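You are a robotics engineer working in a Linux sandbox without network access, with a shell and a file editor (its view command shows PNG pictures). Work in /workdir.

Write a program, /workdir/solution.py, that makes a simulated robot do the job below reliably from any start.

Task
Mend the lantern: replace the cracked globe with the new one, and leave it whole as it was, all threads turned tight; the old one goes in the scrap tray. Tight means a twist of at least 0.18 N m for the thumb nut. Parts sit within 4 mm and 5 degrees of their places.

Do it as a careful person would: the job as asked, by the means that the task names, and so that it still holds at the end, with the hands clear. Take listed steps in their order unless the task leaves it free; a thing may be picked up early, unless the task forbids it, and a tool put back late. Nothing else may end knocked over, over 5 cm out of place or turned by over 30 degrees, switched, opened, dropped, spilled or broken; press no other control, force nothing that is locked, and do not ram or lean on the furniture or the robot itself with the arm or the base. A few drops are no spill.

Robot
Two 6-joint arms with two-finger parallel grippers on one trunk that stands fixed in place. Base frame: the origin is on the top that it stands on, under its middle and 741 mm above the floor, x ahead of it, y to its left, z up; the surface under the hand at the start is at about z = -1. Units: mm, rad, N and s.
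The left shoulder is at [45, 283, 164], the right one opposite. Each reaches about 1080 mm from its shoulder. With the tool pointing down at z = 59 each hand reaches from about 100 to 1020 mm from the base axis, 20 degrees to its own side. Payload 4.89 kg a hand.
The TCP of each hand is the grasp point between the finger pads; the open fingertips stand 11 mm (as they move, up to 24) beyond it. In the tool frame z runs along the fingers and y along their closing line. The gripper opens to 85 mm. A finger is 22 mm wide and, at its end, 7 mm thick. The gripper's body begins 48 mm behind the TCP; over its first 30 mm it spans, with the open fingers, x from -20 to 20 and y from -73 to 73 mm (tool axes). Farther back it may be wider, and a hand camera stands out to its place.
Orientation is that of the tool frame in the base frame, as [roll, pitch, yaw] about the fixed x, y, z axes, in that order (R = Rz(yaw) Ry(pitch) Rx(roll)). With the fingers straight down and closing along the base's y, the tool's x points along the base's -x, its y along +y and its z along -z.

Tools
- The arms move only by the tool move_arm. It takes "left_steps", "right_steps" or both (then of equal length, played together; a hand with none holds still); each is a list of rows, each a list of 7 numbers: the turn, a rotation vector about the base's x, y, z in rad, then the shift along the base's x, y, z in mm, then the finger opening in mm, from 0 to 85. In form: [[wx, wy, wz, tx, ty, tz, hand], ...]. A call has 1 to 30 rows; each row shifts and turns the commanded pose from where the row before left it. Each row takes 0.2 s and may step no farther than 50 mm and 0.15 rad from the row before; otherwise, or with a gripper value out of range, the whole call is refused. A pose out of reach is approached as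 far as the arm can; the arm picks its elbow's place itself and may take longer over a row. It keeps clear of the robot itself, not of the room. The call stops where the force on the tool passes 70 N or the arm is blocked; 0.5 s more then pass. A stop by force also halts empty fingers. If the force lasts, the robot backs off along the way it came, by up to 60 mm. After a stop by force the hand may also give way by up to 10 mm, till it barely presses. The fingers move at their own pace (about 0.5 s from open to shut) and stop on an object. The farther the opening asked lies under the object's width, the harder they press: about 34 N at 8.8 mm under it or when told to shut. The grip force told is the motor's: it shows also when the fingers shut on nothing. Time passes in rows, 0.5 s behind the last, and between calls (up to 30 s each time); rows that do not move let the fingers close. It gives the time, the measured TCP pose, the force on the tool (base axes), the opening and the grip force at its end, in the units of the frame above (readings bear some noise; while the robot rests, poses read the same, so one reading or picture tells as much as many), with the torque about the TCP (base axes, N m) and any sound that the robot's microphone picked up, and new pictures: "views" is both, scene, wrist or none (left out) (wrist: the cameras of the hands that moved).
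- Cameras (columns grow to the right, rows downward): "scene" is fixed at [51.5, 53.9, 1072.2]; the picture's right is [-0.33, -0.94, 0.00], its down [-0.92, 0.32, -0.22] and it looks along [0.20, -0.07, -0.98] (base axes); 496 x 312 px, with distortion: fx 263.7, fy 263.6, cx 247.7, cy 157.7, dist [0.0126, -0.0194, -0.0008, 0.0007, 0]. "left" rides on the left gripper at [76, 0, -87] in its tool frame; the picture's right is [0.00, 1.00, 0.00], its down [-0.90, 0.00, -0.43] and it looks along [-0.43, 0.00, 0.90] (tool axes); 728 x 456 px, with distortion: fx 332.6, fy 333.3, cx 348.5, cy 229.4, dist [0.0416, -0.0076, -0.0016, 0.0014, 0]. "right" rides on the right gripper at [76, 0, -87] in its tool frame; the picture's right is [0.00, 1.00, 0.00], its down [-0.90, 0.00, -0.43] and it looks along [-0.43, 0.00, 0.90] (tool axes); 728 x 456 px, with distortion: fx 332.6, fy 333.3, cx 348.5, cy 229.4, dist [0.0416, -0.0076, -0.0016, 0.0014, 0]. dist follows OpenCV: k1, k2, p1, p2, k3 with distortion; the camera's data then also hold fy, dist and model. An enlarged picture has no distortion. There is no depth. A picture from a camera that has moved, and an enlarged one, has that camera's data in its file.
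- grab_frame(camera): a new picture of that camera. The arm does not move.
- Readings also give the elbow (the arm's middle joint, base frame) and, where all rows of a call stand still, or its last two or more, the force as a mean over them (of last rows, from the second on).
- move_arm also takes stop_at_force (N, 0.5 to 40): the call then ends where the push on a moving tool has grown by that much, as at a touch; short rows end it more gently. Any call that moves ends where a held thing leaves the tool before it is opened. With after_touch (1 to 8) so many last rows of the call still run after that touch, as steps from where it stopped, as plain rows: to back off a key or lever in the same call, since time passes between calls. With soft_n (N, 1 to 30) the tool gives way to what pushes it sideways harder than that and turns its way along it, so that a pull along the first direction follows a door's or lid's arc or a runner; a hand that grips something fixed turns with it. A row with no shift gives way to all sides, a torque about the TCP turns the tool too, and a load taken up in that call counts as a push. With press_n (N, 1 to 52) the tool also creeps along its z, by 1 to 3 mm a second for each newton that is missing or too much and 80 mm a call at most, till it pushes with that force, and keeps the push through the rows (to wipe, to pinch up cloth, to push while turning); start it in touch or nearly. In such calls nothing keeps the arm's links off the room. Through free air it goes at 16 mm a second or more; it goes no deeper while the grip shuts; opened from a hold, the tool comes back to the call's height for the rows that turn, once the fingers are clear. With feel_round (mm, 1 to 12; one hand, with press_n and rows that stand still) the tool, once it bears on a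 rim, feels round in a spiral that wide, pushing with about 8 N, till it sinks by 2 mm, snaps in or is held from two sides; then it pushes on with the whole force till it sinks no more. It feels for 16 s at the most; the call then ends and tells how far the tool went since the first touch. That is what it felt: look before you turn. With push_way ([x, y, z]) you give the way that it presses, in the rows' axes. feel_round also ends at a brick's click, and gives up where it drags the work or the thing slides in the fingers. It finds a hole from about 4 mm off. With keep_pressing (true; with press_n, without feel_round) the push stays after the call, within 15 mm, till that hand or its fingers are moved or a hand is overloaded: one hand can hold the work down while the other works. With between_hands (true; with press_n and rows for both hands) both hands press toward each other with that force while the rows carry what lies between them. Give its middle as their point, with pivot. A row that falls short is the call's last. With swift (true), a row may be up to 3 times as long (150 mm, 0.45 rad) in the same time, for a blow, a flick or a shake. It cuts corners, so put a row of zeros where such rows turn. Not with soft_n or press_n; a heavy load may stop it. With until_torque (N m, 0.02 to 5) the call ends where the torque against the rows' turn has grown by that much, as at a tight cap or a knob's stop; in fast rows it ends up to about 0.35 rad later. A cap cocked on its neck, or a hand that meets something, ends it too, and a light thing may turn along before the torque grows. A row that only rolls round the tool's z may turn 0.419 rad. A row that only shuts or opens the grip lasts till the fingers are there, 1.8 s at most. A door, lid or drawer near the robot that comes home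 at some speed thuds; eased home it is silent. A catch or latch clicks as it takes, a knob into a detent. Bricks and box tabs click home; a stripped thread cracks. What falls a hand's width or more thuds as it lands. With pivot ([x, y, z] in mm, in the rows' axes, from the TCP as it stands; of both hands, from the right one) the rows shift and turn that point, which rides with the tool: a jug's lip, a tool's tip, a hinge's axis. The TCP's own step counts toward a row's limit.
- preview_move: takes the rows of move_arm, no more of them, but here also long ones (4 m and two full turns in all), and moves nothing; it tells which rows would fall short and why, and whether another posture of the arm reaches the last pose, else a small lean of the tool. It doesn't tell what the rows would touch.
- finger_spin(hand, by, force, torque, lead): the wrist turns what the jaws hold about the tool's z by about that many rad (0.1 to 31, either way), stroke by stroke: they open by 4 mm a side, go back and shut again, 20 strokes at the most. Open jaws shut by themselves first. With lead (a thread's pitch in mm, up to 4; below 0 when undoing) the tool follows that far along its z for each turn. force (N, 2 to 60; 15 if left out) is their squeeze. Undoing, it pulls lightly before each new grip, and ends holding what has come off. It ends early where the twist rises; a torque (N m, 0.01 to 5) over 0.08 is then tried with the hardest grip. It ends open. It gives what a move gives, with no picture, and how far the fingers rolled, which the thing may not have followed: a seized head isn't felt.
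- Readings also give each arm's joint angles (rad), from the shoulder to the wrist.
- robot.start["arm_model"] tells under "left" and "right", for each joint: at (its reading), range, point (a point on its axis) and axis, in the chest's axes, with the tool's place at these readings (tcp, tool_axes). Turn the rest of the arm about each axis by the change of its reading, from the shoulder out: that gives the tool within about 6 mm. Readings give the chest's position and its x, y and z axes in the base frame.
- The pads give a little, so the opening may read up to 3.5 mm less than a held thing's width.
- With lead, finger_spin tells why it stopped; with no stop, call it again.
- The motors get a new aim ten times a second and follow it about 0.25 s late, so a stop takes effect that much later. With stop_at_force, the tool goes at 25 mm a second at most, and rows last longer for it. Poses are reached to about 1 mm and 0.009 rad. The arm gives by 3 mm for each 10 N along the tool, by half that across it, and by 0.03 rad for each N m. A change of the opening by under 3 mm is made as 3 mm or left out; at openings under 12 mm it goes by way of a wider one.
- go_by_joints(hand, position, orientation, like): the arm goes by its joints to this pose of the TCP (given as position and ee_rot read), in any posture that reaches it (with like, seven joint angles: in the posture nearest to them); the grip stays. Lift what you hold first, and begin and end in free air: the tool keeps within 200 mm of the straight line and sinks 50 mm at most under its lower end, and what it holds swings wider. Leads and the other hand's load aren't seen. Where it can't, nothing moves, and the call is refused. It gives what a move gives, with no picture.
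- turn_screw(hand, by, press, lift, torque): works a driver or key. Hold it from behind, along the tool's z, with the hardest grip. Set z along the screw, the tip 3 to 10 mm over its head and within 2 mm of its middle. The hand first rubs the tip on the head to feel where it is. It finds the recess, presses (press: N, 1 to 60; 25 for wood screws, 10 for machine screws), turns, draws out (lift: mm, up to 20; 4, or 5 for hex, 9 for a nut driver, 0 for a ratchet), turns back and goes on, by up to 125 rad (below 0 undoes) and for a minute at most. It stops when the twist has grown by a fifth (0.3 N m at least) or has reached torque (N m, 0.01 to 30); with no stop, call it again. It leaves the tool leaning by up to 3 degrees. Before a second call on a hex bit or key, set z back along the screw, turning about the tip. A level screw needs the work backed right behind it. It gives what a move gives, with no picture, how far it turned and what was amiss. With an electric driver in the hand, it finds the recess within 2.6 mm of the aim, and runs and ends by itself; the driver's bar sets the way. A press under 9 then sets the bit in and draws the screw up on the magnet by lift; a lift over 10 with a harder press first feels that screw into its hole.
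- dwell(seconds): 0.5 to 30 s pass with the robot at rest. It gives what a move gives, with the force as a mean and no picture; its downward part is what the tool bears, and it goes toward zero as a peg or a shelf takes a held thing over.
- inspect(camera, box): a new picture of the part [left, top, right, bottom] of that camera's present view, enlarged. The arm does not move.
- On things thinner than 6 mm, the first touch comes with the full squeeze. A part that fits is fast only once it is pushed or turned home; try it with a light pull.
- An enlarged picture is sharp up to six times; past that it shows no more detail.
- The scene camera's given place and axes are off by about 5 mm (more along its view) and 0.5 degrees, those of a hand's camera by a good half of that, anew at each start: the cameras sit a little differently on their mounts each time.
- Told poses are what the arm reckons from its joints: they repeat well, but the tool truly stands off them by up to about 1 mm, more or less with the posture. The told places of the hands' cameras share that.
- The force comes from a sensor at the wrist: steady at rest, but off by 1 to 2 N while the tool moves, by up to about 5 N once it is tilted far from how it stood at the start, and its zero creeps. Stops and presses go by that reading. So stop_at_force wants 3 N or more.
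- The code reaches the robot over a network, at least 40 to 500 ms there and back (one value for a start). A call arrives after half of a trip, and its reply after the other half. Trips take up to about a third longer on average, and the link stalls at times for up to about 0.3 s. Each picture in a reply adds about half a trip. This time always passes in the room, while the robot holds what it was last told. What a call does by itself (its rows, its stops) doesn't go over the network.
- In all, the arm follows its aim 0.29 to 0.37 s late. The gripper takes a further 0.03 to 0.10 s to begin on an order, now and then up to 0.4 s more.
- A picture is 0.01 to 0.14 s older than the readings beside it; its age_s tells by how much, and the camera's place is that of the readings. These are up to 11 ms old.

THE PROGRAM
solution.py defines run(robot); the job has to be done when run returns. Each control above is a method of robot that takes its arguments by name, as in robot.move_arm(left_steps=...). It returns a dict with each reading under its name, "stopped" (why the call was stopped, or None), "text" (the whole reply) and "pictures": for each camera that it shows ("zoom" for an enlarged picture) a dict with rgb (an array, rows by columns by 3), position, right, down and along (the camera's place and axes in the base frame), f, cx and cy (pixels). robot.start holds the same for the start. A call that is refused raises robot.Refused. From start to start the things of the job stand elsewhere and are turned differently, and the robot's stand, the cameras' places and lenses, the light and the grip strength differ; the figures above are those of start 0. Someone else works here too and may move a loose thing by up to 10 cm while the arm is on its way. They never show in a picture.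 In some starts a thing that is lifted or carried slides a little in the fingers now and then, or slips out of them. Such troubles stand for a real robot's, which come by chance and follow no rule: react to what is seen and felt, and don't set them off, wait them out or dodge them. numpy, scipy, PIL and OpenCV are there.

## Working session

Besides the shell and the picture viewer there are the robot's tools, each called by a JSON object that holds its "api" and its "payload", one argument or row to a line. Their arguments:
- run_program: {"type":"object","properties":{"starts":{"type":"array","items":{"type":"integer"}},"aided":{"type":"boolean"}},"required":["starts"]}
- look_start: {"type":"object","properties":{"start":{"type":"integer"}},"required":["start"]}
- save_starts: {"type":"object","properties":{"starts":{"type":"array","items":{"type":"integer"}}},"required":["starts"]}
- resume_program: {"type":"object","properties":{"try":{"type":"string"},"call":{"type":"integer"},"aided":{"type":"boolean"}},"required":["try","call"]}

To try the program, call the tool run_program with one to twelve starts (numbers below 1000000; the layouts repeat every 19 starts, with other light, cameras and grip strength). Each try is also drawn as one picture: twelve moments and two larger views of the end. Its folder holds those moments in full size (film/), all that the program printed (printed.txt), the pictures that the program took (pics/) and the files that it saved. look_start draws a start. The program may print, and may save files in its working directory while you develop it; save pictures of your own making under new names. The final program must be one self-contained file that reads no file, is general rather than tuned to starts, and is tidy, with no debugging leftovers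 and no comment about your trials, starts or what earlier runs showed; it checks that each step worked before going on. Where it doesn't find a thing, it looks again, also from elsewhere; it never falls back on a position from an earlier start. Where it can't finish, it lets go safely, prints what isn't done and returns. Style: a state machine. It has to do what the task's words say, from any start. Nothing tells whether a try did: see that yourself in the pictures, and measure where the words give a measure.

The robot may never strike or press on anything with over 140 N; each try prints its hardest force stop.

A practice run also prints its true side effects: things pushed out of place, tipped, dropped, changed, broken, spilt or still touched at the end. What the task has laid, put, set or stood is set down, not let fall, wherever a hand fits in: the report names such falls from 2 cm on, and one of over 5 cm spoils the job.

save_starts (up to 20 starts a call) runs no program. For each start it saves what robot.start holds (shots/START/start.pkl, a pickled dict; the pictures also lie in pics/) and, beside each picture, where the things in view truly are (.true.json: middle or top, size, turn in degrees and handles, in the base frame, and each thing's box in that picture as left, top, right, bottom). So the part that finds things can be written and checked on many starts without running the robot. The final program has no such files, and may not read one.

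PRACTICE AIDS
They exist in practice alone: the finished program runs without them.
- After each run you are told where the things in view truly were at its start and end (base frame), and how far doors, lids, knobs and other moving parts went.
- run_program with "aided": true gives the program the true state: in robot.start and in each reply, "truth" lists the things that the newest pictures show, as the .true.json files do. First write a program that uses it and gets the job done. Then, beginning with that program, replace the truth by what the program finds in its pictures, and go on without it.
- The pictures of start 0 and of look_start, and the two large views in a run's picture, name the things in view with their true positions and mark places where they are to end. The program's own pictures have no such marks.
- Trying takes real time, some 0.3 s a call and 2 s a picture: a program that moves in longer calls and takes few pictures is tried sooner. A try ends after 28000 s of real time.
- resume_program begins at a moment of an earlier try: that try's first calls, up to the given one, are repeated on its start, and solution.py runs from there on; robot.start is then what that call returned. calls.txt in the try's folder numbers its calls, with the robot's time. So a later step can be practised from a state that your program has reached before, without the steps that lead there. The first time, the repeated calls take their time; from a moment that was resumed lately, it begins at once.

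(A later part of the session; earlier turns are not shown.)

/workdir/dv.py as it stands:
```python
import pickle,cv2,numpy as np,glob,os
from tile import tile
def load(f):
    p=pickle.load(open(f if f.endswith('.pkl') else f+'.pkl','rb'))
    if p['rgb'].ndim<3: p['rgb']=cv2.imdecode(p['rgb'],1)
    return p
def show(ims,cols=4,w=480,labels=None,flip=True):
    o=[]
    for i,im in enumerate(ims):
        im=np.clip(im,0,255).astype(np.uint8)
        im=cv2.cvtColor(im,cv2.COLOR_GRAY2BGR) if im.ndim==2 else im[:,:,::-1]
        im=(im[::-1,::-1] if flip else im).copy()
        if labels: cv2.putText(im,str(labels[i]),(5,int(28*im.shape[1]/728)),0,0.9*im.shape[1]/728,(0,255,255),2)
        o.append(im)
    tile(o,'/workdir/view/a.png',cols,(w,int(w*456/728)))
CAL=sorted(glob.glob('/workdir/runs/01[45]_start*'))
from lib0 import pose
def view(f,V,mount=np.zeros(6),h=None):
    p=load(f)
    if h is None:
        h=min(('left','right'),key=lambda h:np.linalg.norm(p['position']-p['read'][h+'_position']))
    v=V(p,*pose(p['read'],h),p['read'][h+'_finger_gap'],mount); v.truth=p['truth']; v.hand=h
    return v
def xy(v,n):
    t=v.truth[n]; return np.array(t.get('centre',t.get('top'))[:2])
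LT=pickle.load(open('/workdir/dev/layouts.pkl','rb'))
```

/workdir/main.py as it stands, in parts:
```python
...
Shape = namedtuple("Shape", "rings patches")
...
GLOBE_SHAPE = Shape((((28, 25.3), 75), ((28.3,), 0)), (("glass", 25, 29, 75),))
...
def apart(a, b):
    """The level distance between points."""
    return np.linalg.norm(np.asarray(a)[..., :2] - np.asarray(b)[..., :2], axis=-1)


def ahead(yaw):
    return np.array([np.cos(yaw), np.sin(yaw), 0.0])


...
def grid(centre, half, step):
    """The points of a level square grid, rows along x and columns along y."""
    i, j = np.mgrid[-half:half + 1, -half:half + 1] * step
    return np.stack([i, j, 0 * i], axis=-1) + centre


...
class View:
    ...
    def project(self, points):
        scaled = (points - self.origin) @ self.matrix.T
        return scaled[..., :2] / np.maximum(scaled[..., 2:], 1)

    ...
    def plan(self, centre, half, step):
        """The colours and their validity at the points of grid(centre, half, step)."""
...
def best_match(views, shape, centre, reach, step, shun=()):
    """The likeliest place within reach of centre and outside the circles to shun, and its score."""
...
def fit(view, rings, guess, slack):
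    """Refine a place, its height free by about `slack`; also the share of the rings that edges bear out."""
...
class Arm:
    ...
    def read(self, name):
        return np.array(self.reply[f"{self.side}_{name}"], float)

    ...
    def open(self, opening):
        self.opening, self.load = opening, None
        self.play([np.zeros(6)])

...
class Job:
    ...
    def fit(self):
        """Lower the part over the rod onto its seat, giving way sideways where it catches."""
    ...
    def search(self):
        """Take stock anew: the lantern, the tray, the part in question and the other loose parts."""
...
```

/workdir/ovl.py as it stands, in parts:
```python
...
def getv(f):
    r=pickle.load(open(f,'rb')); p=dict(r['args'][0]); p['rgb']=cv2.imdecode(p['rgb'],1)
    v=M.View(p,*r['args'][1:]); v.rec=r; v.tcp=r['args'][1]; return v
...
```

```bash
cd /workdir && sed -n 94,122p runs/017_start2/log.txt | cut -c1-150; grep -h "search" runs/01[67]*/log.txt | grep -v -E "lantern|rod|STATE" | cut -c1-130 | sort | uniq | head -40; python3 ovl.py 3 500 017_start15:30 017_start2:30 017_start9:41 017_start18:99 017_start18:35 017_start9:47 | cut -c1-120
```

```text
    #119 189s r 1  [194.7, 62.7, 300.3] j-2.80 F [-0.1, 0.0, -0.5] T -0.02 g 85.3 0.2  
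STATE search thumb nut TABLE right #119 189s
    #121 195s r 23  [194.4, 62.9, 421.1] j0.00 F [-0.2, -0.1, -0.1] T -0.03 g 85.3 0.1  
  LOC v029 search lantern score 0.64 support 0.97  [195.2  63.5   0.2] err [ 0.2 -0.5  0.7]
  LOC v029 search rod score 0.27 support 0.62  [195.9  65.4   0.3] err [0.9 1.4 0.8]
  LOC v030 search thumb nut score 0.77 support 0.94  [195.   63.7 195.3] err [ 0.  -0.3  0.3]
    preview: right hand would fall short: row 2 (row 2: the arm would meet the other arm; short by 84.0 mm and 0.017 rad; no clear posture reac
    #127 198s r 5  [283.1, 207.8, 420.4] j0.01 F [-0.4, -0.2, 0.0] T -0.02 g 85.3 0.0  
    #130 201s r 11  [91.7, -190.5, 420.4] j0.00 F [0.0, 0.0, -0.2] T -0.02 g 85.3 0.0  
  LOC v033 search lantern score 0.79 support 1.00  [  96.4 -190.4    0.2] err [ -98.6 -254.4    0.7]
STATE decide thumb nut TABLE right #132 201s
STATE approach thumb nut TABLE right #132 201s
    #134 207s r 21  [196.2, 65.5, 300.9] j2.80 F [-0.4, -0.2, 0.1] T -0.01 g 85.3 0.1  
  LOC v034 approach lantern score 0.71 support 0.97  [195.3  63.9   0.2] err [ 0.3 -0.1  0.7]
STATE grasp thumb nut TABLE right #135 207s
    #136 209s r 2  [195.3, 63.8, 262.3] j2.80 F [-0.3, 0.0, 0.4] T 0.0 g 44.3 0.0  
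    #137 213s r 16 {'stop_at_force': 6} [195.7, 64.0, 221.9] j2.80 F [-0.3, -0.3, 0.4] T 0.0 g 44.3 0.1  
  LOC v035 grasp thumb nut score 0.89 support 1.00  [195.   63.  194.3] err [ 0.  -1.  -0.7]
    #139 214s r 2  [194.7, 63.6, 221.8] j2.80 F [-0.1, -0.1, 0.2] T -0.01 g 44.3 0.0  
    #140 216s r 1  [195.0, 63.6, 221.8] j2.80 F [0.0, -0.3, 0.5] T 0.0 g 28.1 37.6  
STATE lift thumb nut TABLE right #140 216s
    #141 217s r 3  [194.8, 63.5, 237.7] j2.80 F [-0.3, -0.2, -0.7] T -0.04 g 28.1 37.6  
    #142 218s r 1  [194.9, 63.3, 261.1] j2.80 F [-0.2, 0.1, -1.0] T -0.03 g 28.1 37.7  
STATE carry thumb nut TABLE right #142 218s
    #145 221s r 9  [182.1, -173.3, 259.9] j2.48 F [0.1, 0.6, -0.4] T -0.02 g 28.1 37.2  
    #146 223s r 4  [200.0, -115.0, 260.5] j2.60 F [-0.3, -0.6, -0.6] T -0.02 g 28.1 38.0  
STATE set_down thumb nut TABLE right #146 223s
    #147 225s r 6  [200.3, -115.3, 117.4] j2.60 F [-0.2, -0.6, 0.0] T -0.01 g 28.1 38.1  
    #148 231s r 18 {'stop_at_force': 4} [200.1, -115.2, 27.1] j2.60 F [0.2, -0.1, 0.3] T -0.01 g 28.1 37.4 d): the force on the tool changed by as mu 
  LOC v030 search thumb nut score 0.28 support 0.65  [245.7 -99.3 188. ] err [-37.3 199.7 195. ]
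  LOC v030 search thumb nut score 0.29 support 0.75  [329.8 143.4 188. ] err [  25.8 -177.6  195. ]
  LOC v030 search thumb nut score 0.77 support 0.94  [195.   63.7 195.3] err [ 0.  -0.3  0.3]
  LOC v033 search hood score 0.13 support 0.54 NONE [245.1 -18.8 150.3] err [-255.9 -277.8  155.3]
  LOC v038 search thumb nut score 0.31 support 0.56  [245.3 -99.4 188. ] err [-37.7 199.6 195. ]
  LOC v038 search thumb nut score 0.32 support 0.75  [330. 143. 188.] err [  26. -178.  195.]
  LOC v040 search hood score 0.78 support 1.00  [500.6 258.2  -4.8] err [-0.4 -0.8  0.2]
  LOC v041 search new globe score 0.38 support 0.67  [183.1 -17.   70.3] err [-225.9 -102.    79.8]
  LOC v045 search hood score 0.12 support 0.58 NONE [200.4 -74.7 148.4] err [-195.6 -288.7  155.4]
  LOC v046 search thumb nut score 0.29 support 0.76  [329.8 143.1 188. ] err [  25.8 -177.9  195. ]
  LOC v046 search thumb nut score 0.35 support 0.62  [245.8 -99.4 188. ] err [-37.2 199.6 195. ]
  LOC v048 search new globe score 0.83 support 0.99  [408.7  84.5  -9.7] err [-0.3 -0.5 -0.2]
  LOC v052 search hood score 0.83 support 1.00  [394.8 215.5  -6.7] err [-1.2  1.5  0.3]
  LOC v054 search thumb nut score 0.29 support 0.74  [334.6 144.  188. ] err [  30.6 -177.   195. ]
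  LOC v054 search thumb nut score 0.33 support 0.60  [245.8 -99.8 188. ] err [-37.2 199.2 195. ]
  LOC v062 search thumb nut score 0.29 support 0.79  [330.  143.2 188. ] err [  26.  -177.8  195. ]
  LOC v062 search thumb nut score 0.36 support 0.57  [245.3 -99.7 188. ] err [-37.7 199.3 195. ]
  LOC v070 search thumb nut score 0.28 support 0.46  [ 245.3 -100.1  188. ] err [-37.7 198.9 195. ]
  LOC v070 search thumb nut score 0.30 support 0.79  [330.  143.3 188. ] err [  26.  -177.7  195. ]
  LOC v078 search thumb nut score 0.30 support 0.71  [330.  143.3 188. ] err [  26.  -177.7  195. ]
  LOC v078 search thumb nut score 0.38 support 0.71  [246.4 -99.4 188. ] err [-36.6 199.6 195. ]
  LOC v086 search thumb nut score 0.24 support 0.68 NONE [246.3 -99.7 188. ] err [-36.7 199.3 195. ]
  LOC v086 search thumb nut score 0.28 support 0.72  [334.2 144.2 188. ] err [  30.2 -176.8  195. ]
  LOC v091 search thumb nut score 0.93 support 1.00  [ 283.2 -299.9   -7. ] err [ 0.2 -0.9  0. ]
  LOC v094 search thumb nut score 0.37 support 0.75  [329.8 142.9 188. ] err [  25.8 -178.1  195. ]
  LOC v099 search cracked globe score 0.43 support 0.75  [245.9 -99.7  73. ] err [-2.1 -2.7 -0.5]
  LOC v102 search cracked globe score 0.78 support 1.00  [ 282.3 -364.6   -7. ] err [  34.3 -267.6  -80.5]
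  LOC v102 search thumb nut score 0.30 support 0.74  [329.8 143.  188. ] err [  25.8 -178.   195. ]
017_start15:30 thumb nut [329.84043887 143.41178151 188.00468886] [304. 321.  -7.]
017_start2:30 thumb nut [195.01537699  63.72397719 195.31358457] [195.  64. 195.]
017_start9:41 new globe [183.05172979 -17.04793136  70.28334331] [409.   85.   -9.5]
017_start18:99 cracked globe [245.87267259 -99.72304871  72.98916099] [248.  -97.   73.5]
017_start18:35 thumb nut [255.82006856 -86.4269778  189.3384693 ] [ 283. -299.   -7.]
```

View /workdir/view/a.png

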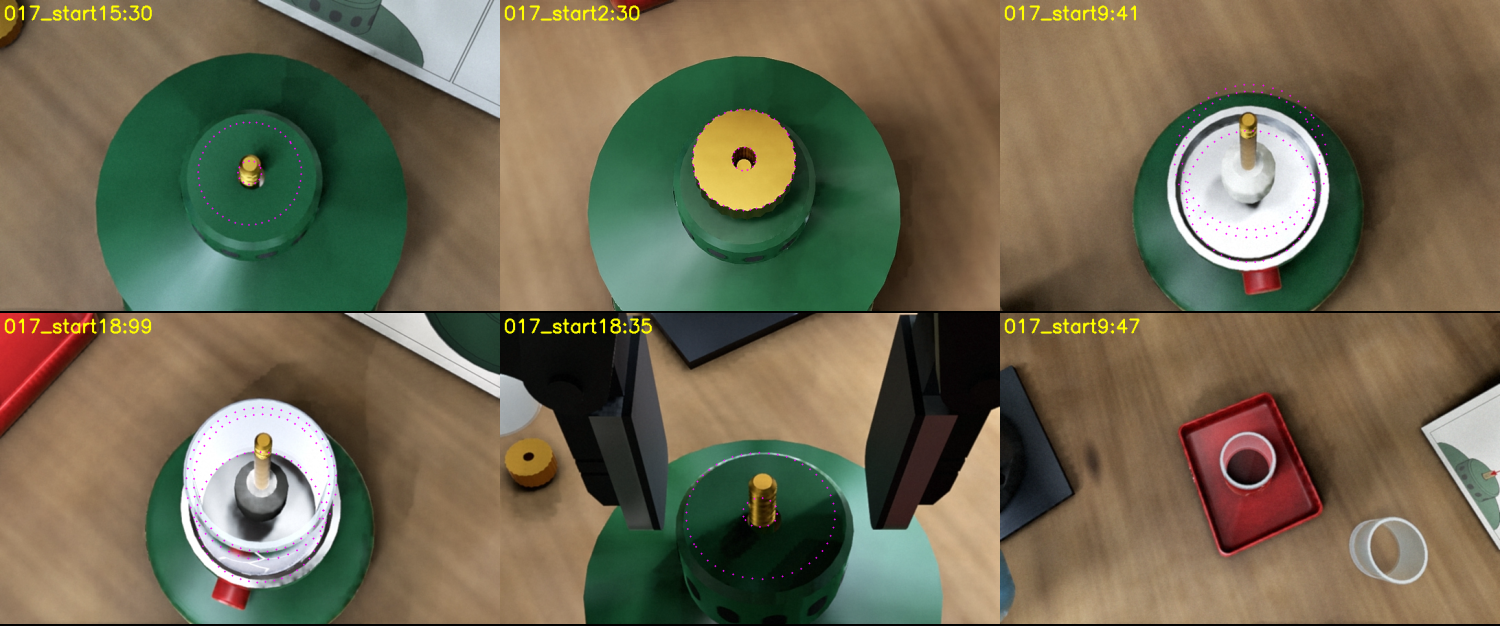

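```bash
cd /workdir && cat > g1.py <<'E'
import glob,re,numpy as np,cv2
from ovl import *
ims=[];names=[]
for d in sorted(glob.glob('runs/017*'))[:12]:
    L=open(d+'/log.txt').read()
    for pat in ('grasp cracked globe','let_go cracked globe','approach new globe','grasp new globe'):
        m=re.search(r'LOC v(\d+) '+pat,L)
        if not m: ims.append(np.zeros((100,100,3),np.float32)); names.append(''); continue
        v=getv(d+'/v%s.pkl'%m.group(1)); t=v.rec['calls'][0][-1]
        c=v.project(t+40*M.UP); s=v.lens[0,0]*50/np.linalg.norm(t+40*M.UP-v.origin)
        A=np.array([[2*s/200,0,c[0]-s],[0,2*s/200,c[1]-s]])
        ims.append(cv2.warpAffine(v.rgb,A,(200,200),flags=cv2.INTER_LINEAR|cv2.WARP_INVERSE_MAP)); names.append(d[14:])
show([cv2.resize(i,(200,200)) for i in ims],8,200,names)
E
python3 g1.py
```

```text
(no output)
```

View /workdir/view/a.png

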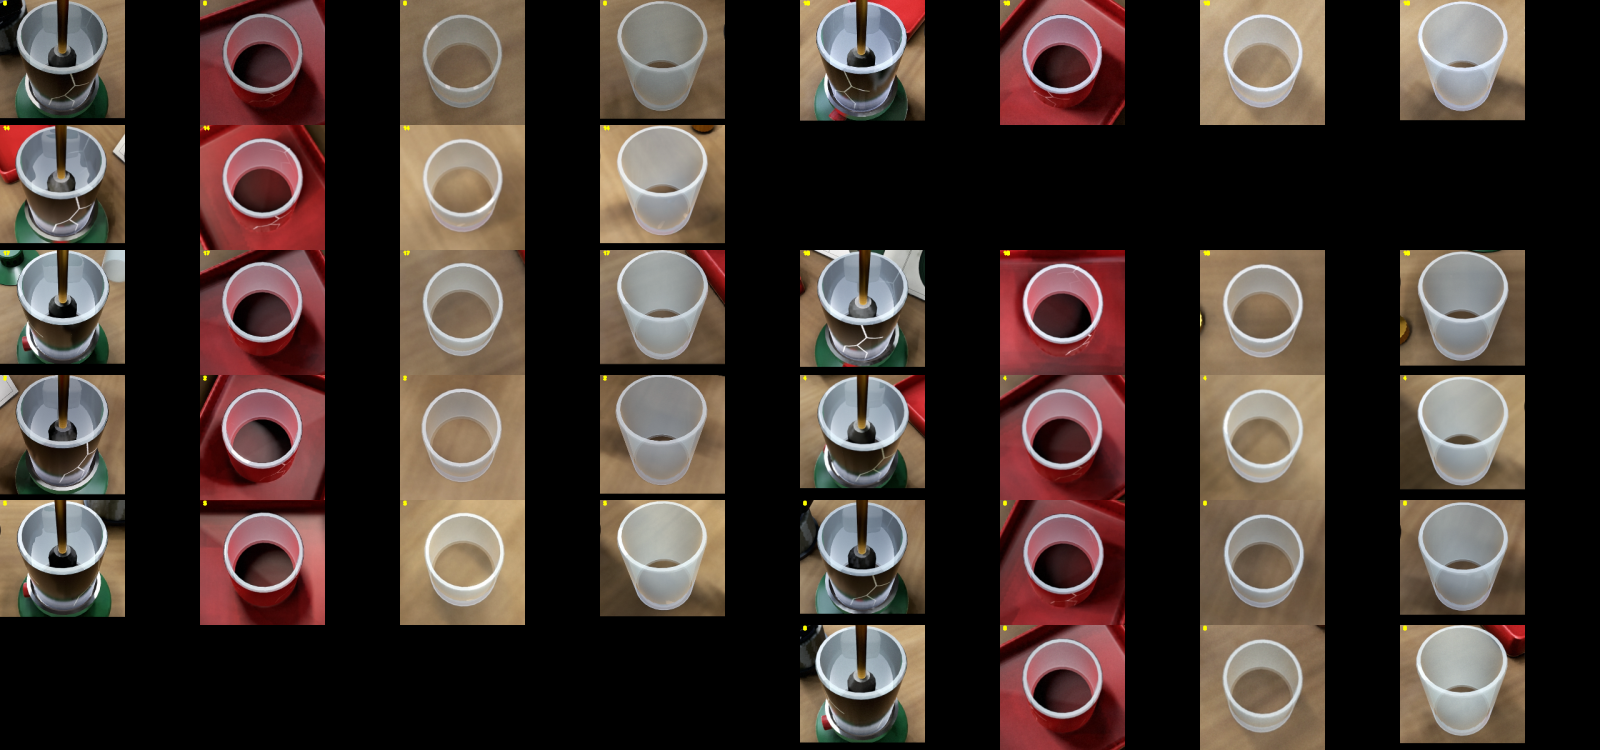

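```bash
cd /workdir && sed -n 108,204p runs/017_start7/log.txt | cut -c1-150 | awk 'NR<18 || NR%9==0'; grep END runs/017_start7/log.txt; cat > st1.py <<'E'
import glob,re,collections,numpy as np,sys
D=collections.defaultdict(list)
for f in glob.glob('runs/%s*/log.txt'%sys.argv[1]):
    for m in re.finditer(r'LOC v(\d+) (\w+) ([a-z ]+) score ([\d.]+) support ([\d.]+) (NONE)? ?\[.*\] err \[(.*)\]',open(f).read()):
        e=np.array(m.group(7).split(),float)
        if np.abs(e).max()<8: D[m.group(2),m.group(3)].append((float(m.group(4)),float(m.group(5)),np.hypot(*e[:2]),f[5:-8]+':'+m.group(1)))
for k,v in sorted(D.items()):
    a=np.array([x[:3] for x in v]); print(k,len(v),'score min %.2f med %.2f'%(a[:,0].min(),np.median(a[:,0])),'sup min %.2f'%a[:,1].min(),'err max %.1f'%a[:,2].max(),v[a[:,0].argmin()][3],v[a[:,2].argmax()][3])
E
python3 st1.py "01[67]"; cat runs/017*/aim.txt | python3 -c "
import sys,numpy as np
a=np.loadtxt(sys.stdin)
for k in (0,1): b=a[a[:,0]==k,1:]; print(k,len(b),b.mean(0).round(2),np.percentile(np.abs(b),[50,90,99],axis=0).round(2).tolist())"
```

```text
  LOC v030 grasp hood score 0.75 support 0.92  [203.1  98.7 147. ] err [0.1 0.7 0. ]
    #132 214s r 2  [202.9, 98.5, 186.8] j-2.09 F [0.4, -0.1, -0.8] T 0.0 g 61.9 0.0  
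    #133 216s r 1  [203.0, 98.6, 186.9] j-2.09 F [0.3, -0.2, -0.2] T 0.01 g 41.7 39.1  
STATE lift hood TABLE right #133 216s
    #134 217s r 3  [202.7, 98.2, 202.9] j-2.09 F [0.4, -0.1, -2.2] T 0.03 g 41.7 39.0  
    #135 219s r 3  [202.8, 98.4, 264.7] j-2.09 F [0.7, 0.0, -1.7] T 0.0 g 41.7 38.0  
STATE carry hood TABLE right #135 219s
    preview: right hand would fall short: row 3, 4 (row 3: joint 3 at its end (1 is at the shoulder); short by 33.0 mm and 0.0 rad; another pos
    preview: right hand would fall short: row 3, 4 (row 3: joint 3 at its end (1 is at the shoulder); short by 33.0 mm and 0.0 rad; another pos
    preview: right hand would fall short: row 3, 4 (row 3: joint 3 at its end (1 is at the shoulder); short by 33.0 mm and 0.017 rad; another p
    preview: right hand would fall short: row 3, 4 (row 3: joint 3 at its end (1 is at the shoulder); short by 33.0 mm and 0.035 rad; another p
    preview: right hand would fall short: row 3, 4 (row 3: joint 3 at its end (1 is at the shoulder); short by 33.0 mm and 0.052 rad; another p
    preview: right hand would fall short: row 3, 4 (row 3: joint 3 at its end (1 is at the shoulder); short by 33.0 mm and 0.052 rad; another p
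    preview: right hand would fall short: row 3, 4 (row 3: joint 3 at its end (1 is at the shoulder); short by 33.0 mm and 0.07 rad; another po
    preview: right hand would fall short: row 3, 4 (row 3: joint 3 at its end (1 is at the shoulder); short by 33.0 mm and 0.087 rad; another p
    preview: right hand would fall short: row 3, 4 (row 3: joint 3 at its end (1 is at the shoulder); short by 33.0 mm and 0.122 rad; another p
    preview: right hand would fall short: row 3, 4 (row 3: joint 3 at its end (1 is at the shoulder); short by 33.0 mm and 0.14 rad; another po
    preview: right hand would fall short: row 3, 4 (row 3: joint 3 at its end (1 is at the shoulder); short by 33.0 mm and 0.175 rad; another p
    preview: right hand would fall short: row 6, 7 (row 6: joint 3 at its end (1 is at the shoulder); short by 33.0 mm and 0.384 rad; another p
    preview: right hand would fall short: row 4, 5, 6 (row 4: joint 3 at its end (1 is at the shoulder); short by 70.0 mm and 0.14 rad; another
    preview: right hand would fall short: row 5, 6, 7 (row 5: joint 3 at its end (1 is at the shoulder); short by 70.0 mm and 0.559 rad; anothe
    preview: right hand would fall short: row 4, 5, 6, 7 (row 4: joint 3 at its end (1 is at the shoulder); short by 88.0 mm and 0.035 rad; no 
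    preview: right hand would fall short: row 4, 5, 6, 7 (row 4: joint 3 at its end (1 is at the shoulder); short by 88.0 mm and 0.454 rad; no 
    preview: right hand would fall short: row 6, 7, 8, 9, 10 (row 6: joint 3 at its end (1 is at the shoulder); short by 32.0 mm and 0.332 rad;
    preview: right hand would fall short: row 4, 5, 6, 7 (row 4: joint 3 at its end (1 is at the shoulder); short by 100.0 mm and 0.244 rad; no
    preview: right hand would fall short: row 4, 5, 6, 7, 8 (row 4: joint 3 at its end (1 is at the shoulder); short by 17.0 mm and 0.14 rad; n
END [('hire lantern', [203.0, 98.0, 93.0], 0, -118.0), ('new globe', [205.0, -189.0, 29.0], 0, 165.0), ('lantern hood', [203.0, 98.0, 164.0], 0, -118.0), ('thumb nut', [245.0, -70.0, 0.0], 0, -97.0), ('scrap tray inside', None, None, -76.0), ('lantern leaflet', [480.0, 0.0, 125.0], 0, -80.0), ('cracked globe', [203.0, 98.0, 109.0], 0, -119.0), ('scrap tray', [186.0, 275.0, 7.0], 0, -76.0)]
('approach', 'hood') 12 score min 0.81 med 0.94 sup min 1.00 err max 1.4 017_start4:041 017_start5:053
('approach', 'lantern') 66 score min 0.38 med 0.69 sup min 0.68 err max 1.5 016_start49:032 017_start18:082
('approach', 'new globe') 12 score min 0.75 med 0.78 sup min 0.87 err max 1.4 016_start49:036 017_start5:036
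('approach', 'rod') 22 score min 0.44 med 0.71 sup min 0.72 err max 0.9 017_start18:095 017_start17:032
('approach', 'thumb nut') 11 score min 0.78 med 0.87 sup min 1.00 err max 1.8 017_start4:046 017_start5:058
('carry', 'lantern') 33 score min 0.41 med 0.78 sup min 0.78 err max 2.3 016_start49:043 016_start49:043
('carry', 'rod') 27 score min 0.45 med 0.79 sup min 0.74 err max 1.1 017_start4:048 017_start5:055
('fit', 'hood') 13 score min 0.49 med 0.56 sup min 0.75 err max 1.3 017_start18:119 017_start17:044
('fit', 'new globe') 12 score min 0.40 med 0.53 sup min 0.77 err max 1.2 017_start18:114 017_start17:039
('fit', 'thumb nut') 16 score min 0.53 med 0.69 sup min 0.81 err max 1.3 017_start18:124 017_start17:049
('grasp', 'cracked globe') 13 score min 0.49 med 0.57 sup min 0.87 err max 1.2 017_start18:108 017_start2:041
('grasp', 'hood') 25 score min 0.52 med 0.68 sup min 0.88 err max 0.9 017_start6:030 017_start4:030
('grasp', 'new globe') 12 score min 0.67 med 0.71 sup min 0.91 err max 0.9 016_start46:037 017_start2:045
('grasp', 'thumb nut') 35 score min 0.55 med 0.75 sup min 0.90 err max 1.2 017_start5:059 017_start17:021
('inspect', 'lantern') 18 score min 0.66 med 0.79 sup min 0.99 err max 1.2 017_start2:067 017_start18:133
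('let_go', 'cracked globe') 12 score min 0.65 med 0.69 sup min 0.99 err max 1.4 017_start4:035 017_start5:035
('let_go', 'hood') 22 score min 0.69 med 0.90 sup min 1.00 err max 1.4 017_start5:057 017_start5:031
('let_go', 'new globe') 11 score min 0.41 med 0.45 sup min 0.67 err max 1.3 017_start5:040 017_start5:040
('let_go', 'thumb nut') 12 score min 0.75 med 0.83 sup min 1.00 err max 1.6 017_start7:028 017_start5:028
('screw', 'thumb nut') 78 score min 0.66 med 0.84 sup min 0.88 err max 1.2 017_start18:131 017_start17:055
('search', 'cracked globe') 1 score min 0.43 med 0.43 sup min 0.75 err max 3.4 017_start18:099 017_start18:099
('search', 'hood') 2 score min 0.78 med 0.80 sup min 1.00 err max 1.9 017_start14:040 017_start5:052
('search', 'lantern') 23 score min 0.58 med 0.74 sup min 0.76 err max 1.9 017_start18:098 017_start5:044
('search', 'new globe') 1 score min 0.83 med 0.83 sup min 0.99 err max 0.6 017_start9:048 017_start9:048
('search', 'rod') 7 score min 0.27 med 0.61 sup min 0.62 err max 1.7 017_start2:029 017_start2:029
('search', 'thumb nut') 2 score min 0.77 med 0.85 sup min 0.94 err max 0.9 017_start2:030 017_start18:091
('set_down', 'hood') 2 score min 0.53 med 0.57 sup min 0.85 err max 0.5 017_start9:031 017_start9:031
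('tighten', 'thumb nut') 1 score min 0.74 med 0.74 sup min 0.97 err max 0.6 017_start4:058 017_start4:058
('unscrew', 'thumb nut') 84 score min 0.70 med 0.86 sup min 0.97 err max 1.2 016_start46:022 016_start46:023
0 1739 [-0.04 -0.02  0.16] [[0.21, 0.2, 0.32], [0.64, 0.63, 0.86], [1.33, 1.18, 2.05]]
1 789 [-0.05 -0.01  0.83] [[0.2, 0.18, 0.65], [0.58, 0.49, 2.29], [1.09, 0.9, 2.57]]
```

```bash
cd /workdir && for s in 6 18 0; do grep -E "undo|withst" runs/017_start$s/printed.txt; awk '/STATE tighten/{f=1} /STATE decide/{f=0} f' runs/017_start$s/log.txt | sed -E 's/.* j/j/' | cut -c1-60 | tr '\n' '|' | sed 's/ g [0-9. ]*//g'; echo; tail -16 runs/017_start$s/log.txt | head -13 | sed -E 's/.* j/j/' | cut -c1-60 | tr '\n' '|'; echo; echo; done; cat runs/017*/printed.txt | grep -E "undo|withst"
```

```text
The thumb nut withstands 0.29 N m.
undo [0.16, 0.11, 0.12, 0.14, 0.12, 0.16, 0.17] 37.9
STATE tighten thumb nut LANTERN right #280 460s|j-2.81 F [-1.1, -1.0, 5.5] T 0.0|j-2.78 F [-1.4, -1.0, 5.2] T 0.24|j-2.74 F [-0.5, -1.8, 5.2] T 0.3|j-2.70 F [-0.3, -1.4, 5.7] T 0.3|j-2.70 F [-0.2, 0.1, 0.4] T 0.0|j-2.69 F [-0.7, 0.2, -0.8] T -0.01|
j2.80 F [-0.7, 0.0, 0.3] T 0.01 g 43.7 0.1  |  LOC v065 grasp thumb nut score 0.70 support 0.99  [152.9 -|j2.80 F [-0.5, 0.0, 0.1] T 0.01 g 43.7 0.0  |j2.80 F [-3.3, 1.0, 0.5] T 0.01 g 28.1 37.9  |j2.80 F [-0.7, 2.3, 4.9] T 0.03 g 28.1 37.8  |j2.79 F [-1.5, -0.9, 5.3] T -0.15 g 28.1 37.3  |j2.77 F [-1.1, 2.2, 4.5] T -0.1 g 27.7 37.8  |j2.75 F [-0.2, 2.3, 4.7] T -0.11 g 27.7 38.6  |j2.73 F [-0.8, 2.0, 4.9] T -0.13 g 27.7 37.8  |j2.71 F [-1.6, 0.0, 5.4] T -0.11 g 27.7 38.0  |j2.69 F [-1.6, -0.7, 5.4] T -0.15 g 27.7 37.4  |j2.67 F [-1.4, -0.5, 5.1] T -0.16 g 27.4 37.9  |j2.67 F [-0.3, -0.1, -0.2] T 0.02 g 44.5 0.0  |

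The thumb nut withstands 0.28 N m.
undo [0.14, 0.09, 0.23, 0.16, 0.2, 0.14, 0.07] 35.9
STATE tighten thumb nut LANTERN left #512 842s|j2.80 F [-0.7, 0.9, 5.7] T -0.03|j2.77 F [0.2, 1.4, 5.1] T 0.09|j2.73 F [-0.8, 0.8, 5.0] T 0.11|j2.69 F [0.4, 0.9, 3.9] T 0.13|j2.65 F [-0.4, 0.9, 5.1] T 0.2|j2.61 F [-0.1, 1.2, 5.1] T 0.27|j2.57 F [0.4, 1.2, 5.2] T 0.25|j2.53 F [-0.2, 0.6, 4.5] T 0.22|j2.49 F [0.3, 0.9, 4.2] T 0.19|j2.46 F [0.1, 0.3, 3.0] T 0.25|j2.42 F [-0.9, -0.3, 3.1] T 0.29|j2.38 F [-0.7, 0.2, 3.1] T 0.32|j2.34 F [-0.8, -1.5, 2.6] T 0.31|j2.33 F [0.6, 0.5, 0.5] T 0.03|j2.33 F [0.4, -0.1, 0.1] T 0.0|
j2.80 F [0.6, -0.6, 0.8] T 0.01 g 44.8 0.0  |  LOC v139 grasp thumb nut score 0.73 support 1.00  [247.7 -|j2.80 F [0.5, -0.5, 0.9] T 0.03 g 44.8 0.1  |j2.80 F [-2.3, 0.6, 2.4] T -0.02 g 27.6 35.8  |j2.80 F [-4.0, 1.4, 6.2] T -0.04 g 27.6 35.9  |j2.79 F [-4.6, 0.5, 7.2] T -0.16 g 27.6 35.8  |j2.76 F [-2.2, -2.1, 6.9] T -0.11 g 27.6 35.9  |j2.75 F [-1.9, -0.7, 6.4] T -0.25 g 27.6 35.9  |j2.72 F [-1.7, -0.3, 6.3] T -0.18 g 27.6 36.2  |j2.71 F [-1.0, -0.6, 6.1] T -0.22 g 27.6 35.6  |j2.68 F [-1.8, -1.5, 7.9] T -0.16 g 27.6 35.6  |j2.66 F [-1.3, -0.2, 5.5] T -0.09 g 27.6 35.9  |j2.66 F [0.8, -0.4, 0.7] T 0.0 g 44.8 0.1  |

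The thumb nut withstands 0.30 N m.
undo [0.25, 0.23, 0.21, 0.21, 0.19, 0.12, 0.15] 33.8
STATE tighten thumb nut LANTERN right #285 541s|j-2.80 F [0.5, -0.6, 5.8] T 0.04|j-2.76 F [1.0, -1.1, 6.1] T 0.13|j-2.72 F [0.3, -1.1, 5.8] T 0.16|j-2.69 F [-0.1, -1.0, 6.3] T 0.18|j-2.65 F [0.2, -1.4, 6.5] T 0.19|j-2.61 F [0.0, -1.1, 6.5] T 0.22|j-2.57 F [0.5, -0.7, 6.3] T 0.25|j-2.53 F [0.3, -1.2, 5.7] T 0.25|j-2.49 F [0.5, -2.0, 5.9] T 0.33|j-2.46 F [-0.4, -2.0, 5.3] T 0.38|j-2.45 F [0.2, -0.4, 0.2] T 0.04|j-2.44 F [0.6, 0.4, 0.2] T 0.0|
j-2.80 F [-0.3, -0.1, -0.2] T 0.01 g 44.5 0.0  |  LOC v065 grasp thumb nut score 0.71 support 0.90  [174.9  |j-2.80 F [-0.1, 0.3, -0.6] T 0.02 g 44.5 0.1  |j-2.80 F [0.0, 0.4, 0.0] T 0.0 g 28.0 34.2  |j-2.80 F [-0.9, 1.1, 4.8] T -0.01 g 28.0 33.6  |j-2.79 F [-1.1, 1.1, 4.8] T -0.25 g 28.0 34.1  |j-2.77 F [-0.8, 0.9, 4.4] T -0.23 g 28.0 33.5  |j-2.75 F [-0.7, 1.9, 4.5] T -0.21 g 28.0 34.2  |j-2.72 F [0.1, 1.6, 4.3] T -0.21 g 28.0 33.8  |j-2.71 F [-0.2, 2.1, 4.4] T -0.19 g 28.0 34.0  |j-2.68 F [0.1, 2.1, 5.0] T -0.12 g 28.0 33.7  |j-2.66 F [-0.3, 1.6, 4.7] T -0.15 g 28.0 33.8  |j-2.66 F [0.1, 0.5, -0.3] T 0.0 g 43.5 0.1  |

The thumb nut withstands 0.30 N m.
undo [0.25, 0.23, 0.21, 0.21, 0.19, 0.12, 0.15] 33.8
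The thumb nut withstands 0.31 N m.
undo [0.32, 0.29, 0.3, 0.26, 0.23, 0.22, 0.24] 34.7
The thumb nut withstands 0.29 N m.
undo [0.28, 0.19, 0.22, 0.23, 0.14, 0.2, 0.2] 41.7
The thumb nut withstands 0.28 N m.
undo [0.31, 0.26, 0.27, 0.3, 0.24, 0.23, 0.22] 42.3
The thumb nut withstands 0.28 N m.
undo [0.14, 0.09, 0.23, 0.16, 0.2, 0.14, 0.07] 35.9
The thumb nut withstands 0.29 N m.
undo [0.29, 0.26, 0.21, 0.23, 0.22, 0.24, 0.15] 37.5
The thumb nut withstands 0.30 N m.
undo [0.19, 0.28, 0.3, 0.27, 0.33, 0.27, 0.26] 39.0
The thumb nut withstands 0.29 N m.
undo [0.13, 0.17, 0.22, 0.24, 0.21, 0.3, 0.21] 36.6
The thumb nut withstands 0.29 N m.
undo [0.16, 0.11, 0.12, 0.14, 0.12, 0.16, 0.17] 37.9
```

```bash
cd /workdir && python3 - <<'E'
import glob,re
for f in sorted(glob.glob('runs/01[0-6]*/printed.txt'))[-3:]: print(f,open(f).read()[-300:])
for f in sorted(glob.glob('runs/01[67]*/log.txt')):
    e=eval(re.search(r'END (.*)',open(f).read()).group(1)); d={x[0]:x for x in e}
    print(f,(d['thumb nut'][3]-d['hire lantern'][3]+180)%360-180, d['thumb nut'][1][2]-d['hire lantern'][1][2])
E
ls runs/017_start6 | grep -v pkl; cat > t2.py <<'E'
import glob,re,numpy as np
from ovl import *
top=M.Shape(M.GLOBE_SHAPE.rings[:1],M.GLOBE_SHAPE.patches)
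for pat in ('approach lantern','let_go new globe','carry lantern','search new globe','search cracked globe'):
    out=[]
    for d in sorted(glob.glob('runs/01[67]*')):
        for m in re.finditer(r'LOC v(\d+) '+pat,open(d+'/log.txt').read()):
            v=getv(d+'/v%s.pkl'%m.group(1)); T=v.rec['truth']
            if 'hood' in v.rec['stack']: continue
            L=np.array(T['hire lantern']['centre']); seat=np.r_[L[:2],v.rec['level']+80]
            if M.apart(v.tcp,seat)>70: continue
            p,s=M.best_match([v],top,seat,12,1.0); p,sup=M.fit(v,top.rings,p,3)
            out.append('%.2f/%.2f/%.0f'%(s,sup,M.apart(p,seat)))
    print(pat,*out)
E
python3 t2.py
```

```text
runs/015_start37/printed.txt 
runs/016_start46/printed.txt The thumb nut withstands 0.28 N m.
Done: the lantern has its new globe and the cracked one is in the scrap tray.

runs/016_start49/printed.txt The thumb nut withstands 0.29 N m.
Done: the lantern has its new globe and the cracked one is in the scrap tray.

runs/016_start46/log.txt 61.0 95.0
runs/016_start49/log.txt 38.0 95.0
runs/017_start0/log.txt 36.0 95.0
runs/017_start10/log.txt 59.0 95.0
runs/017_start14/log.txt 142.0 95.0
runs/017_start15/log.txt 58.0 -94.0
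runs/017_start17/log.txt 61.0 96.0
runs/017_start18/log.txt 101.0 95.0
runs/017_start2/log.txt -17.0 96.0
runs/017_start4/log.txt 61.0 95.0
runs/017_start5/log.txt 168.0 95.0
runs/017_start6/log.txt 59.0 95.0
runs/017_start7/log.txt 21.0 -93.0
runs/017_start9/log.txt 8.0 -94.0
aim.txt
calls.txt
film
film.png
log.txt
pics
printed.txt
solution.py
approach lantern 0.51/0.88/1 0.51/0.88/2 0.56/0.92/1 0.59/0.94/0 0.65/0.97/1 0.52/0.90/1 0.58/1.00/1 0.57/1.00/1 0.60/1.00/1 0.54/0.86/2 0.56/0.93/1 0.55/1.00/0 0.54/0.89/1
let_go new globe 0.47/0.83/2 0.46/0.89/1 0.47/0.90/1 0.45/0.92/0 0.56/1.00/1 0.46/0.86/0 0.56/1.00/1 0.55/1.00/2 0.46/0.83/1 0.50/0.90/15 0.54/1.00/0
carry lantern 0.87/1.00/4 0.41/0.90/2 0.87/1.00/3 0.39/0.88/1 0.88/1.00/3 0.46/0.93/1 0.89/1.00/3 0.45/0.92/0 0.90/1.00/3 0.51/0.92/1 0.79/1.00/2 0.45/1.00/0 0.86/1.00/4 0.46/0.86/0 0.89/1.00/4 0.48/0.85/2 0.92/1.00/3 0.42/0.97/1 0.86/1.00/3 0.47/0.82/0 0.90/1.00/3 0.51/0.93/1
search new globe 0.88/0.71/11
search cracked globe 0.44/0.61/12
```

```bash
cd /workdir && cat > t3.py <<'E'
import glob,re,numpy as np
from ovl import *
def ratio(view, place):
    rgb, valid = view.plan(place + 38*M.UP, 12, 4)
    spoke = M.apart(M.grid(place, 12, 4), place)
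    return np.median(rgb[spoke < 10].max(axis=1)) / np.median(rgb[(spoke > 42) & (valid > 0.5)].max(axis=1))
for pat in ('let_go cracked globe','approach new globe','grasp new globe','inspect lantern','search [a-z ]*'):
    out=[]
    for d in sorted(glob.glob('runs/01[67]*')):
        for m in re.finditer(r'LOC v(\d+) '+pat,open(d+'/log.txt').read()):
            v=getv(d+'/v%s.pkl'%m.group(1)); T=v.rec['truth']; g=v.rec['calls'][0][1]
            for n in ('cracked globe','new globe'):
                p=np.array(T[n]['centre'])-37.5*M.UP
                if M.apart(p,g)<10 and p[2]<20: out.append('%s%.2f'%(n[0],ratio(v,p)))
    print(pat,*out)
E
python3 t3.py; python3 - <<'E'
import pickle
s=pickle.load(open('/workdir/shots/13/start.pkl','rb')); print(s['arm_model']['right']['range'])
E
```

```text
let_go cracked globe c0.43 c0.45 c0.50 c0.42 c0.56 c0.49 c0.49 c0.74 c0.44 c0.48 c0.43 c0.48 n0.91 n0.91 n0.92 n0.93
approach new globe n0.92 n0.84 n0.88 n0.86 n0.97 n0.91 n0.94 n0.97 n0.89 n0.97 n0.94 n0.83
grasp new globe n0.99 n1.04 n1.06 n1.00 n0.98 n1.18 n1.04 n0.95 n0.80 n1.01 n1.03 n1.21
inspect lantern c0.53 c0.54 c0.52 c0.51 c0.69 c0.52 c0.49 c0.51 c0.49
search [a-z ]* n1.02 n0.99 n0.97 n0.97 n0.97 n0.98 n0.97 n0.98 n0.97 n0.98 n0.97 n0.86 n0.88 n0.87 n0.88 n0.88 n0.88 n0.88 n0.88 n0.86 n0.97 c0.50 n1.04
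[[-2.96706, 2.96706], [-1.65806, 1.95477], [0.0, 0.0], [0.03491, 2.86234], [-1.15192, 4.76475], [-2.96706, 2.96706], [-3.05433, 3.05433]]
```

```bash
cd /workdir && cat > t3.py <<'E'
import glob,re,numpy as np,sys
from ovl import *
def ratio(view, place):
    toward = np.arctan2(*(view.origin - place)[1::-1])
    arc = np.array([M.ahead(toward + turn) for turn in np.linspace(-0.7, 0.7, 15)])
    wall, rim = (np.median(view.rgb[(*view.project(place + radius * arc + height * M.UP).round().astype(int).T[::-1], 2)]) for radius, height in ((28.5, 50), (26.7, 75)))
    return wall/rim
for pat in ('let_go cracked globe','approach [a-z]* globe','grasp [a-z]* globe','inspect lantern','search [a-z ]*'):
    out=[]
    for d in sorted(glob.glob('runs/%s*'%sys.argv[1])):
        for m in re.finditer(r'LOC v(\d+) '+pat,open(d+'/log.txt').read()):
            v=getv(d+'/v%s.pkl'%m.group(1)); T=v.rec['truth']; g=v.rec['calls'][0][1]
            for n in ('cracked globe','new globe'):
                p=np.array(T[n]['centre'])-37.5*M.UP
                if M.apart(p,g)<10 and (p[2]<20 or 'grasp' in pat): out.append('%s%.2f'%(n[0],ratio(v,p)))
    print(pat,*sorted(out))
E
python3 t3.py "01[67]"
```

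```text
let_go cracked globe c0.03 c0.03 c0.03 c0.04 c0.04 c0.04 c0.04 c0.05 c0.05 c0.06 c0.11 c0.15 n0.57 n0.57 n0.57 n0.58
approach [a-z]* globe n0.57 n0.57 n0.57 n0.58 n0.59 n0.59 n0.60 n0.61 n0.62 n0.63 n0.64 n0.65 n0.66 n0.66 n0.67 n0.67 n0.70
grasp [a-z]* globe c0.06 c0.07 c0.07 c0.08 c0.09 c0.09 c0.10 c0.10 c0.12 c0.12 c0.17 c0.17 c0.19 n0.59 n0.59 n0.60 n0.60 n0.60 n0.61 n0.61 n0.62 n0.63 n0.63 n0.66 n0.68 n0.68 n0.68 n0.69 n0.70 n0.71
inspect lantern c0.08 c0.10 c0.11 c0.11 c0.11 c0.13 c0.13 c0.14 c0.14
search [a-z ]* c0.13 n0.59 n0.59 n0.59 n0.59 n0.60 n0.60 n0.60 n0.60 n0.60 n0.60 n0.61 n0.61 n0.62 n0.62 n0.62 n0.62 n0.62 n0.62 n0.62 n0.63 n0.63 n0.64
```

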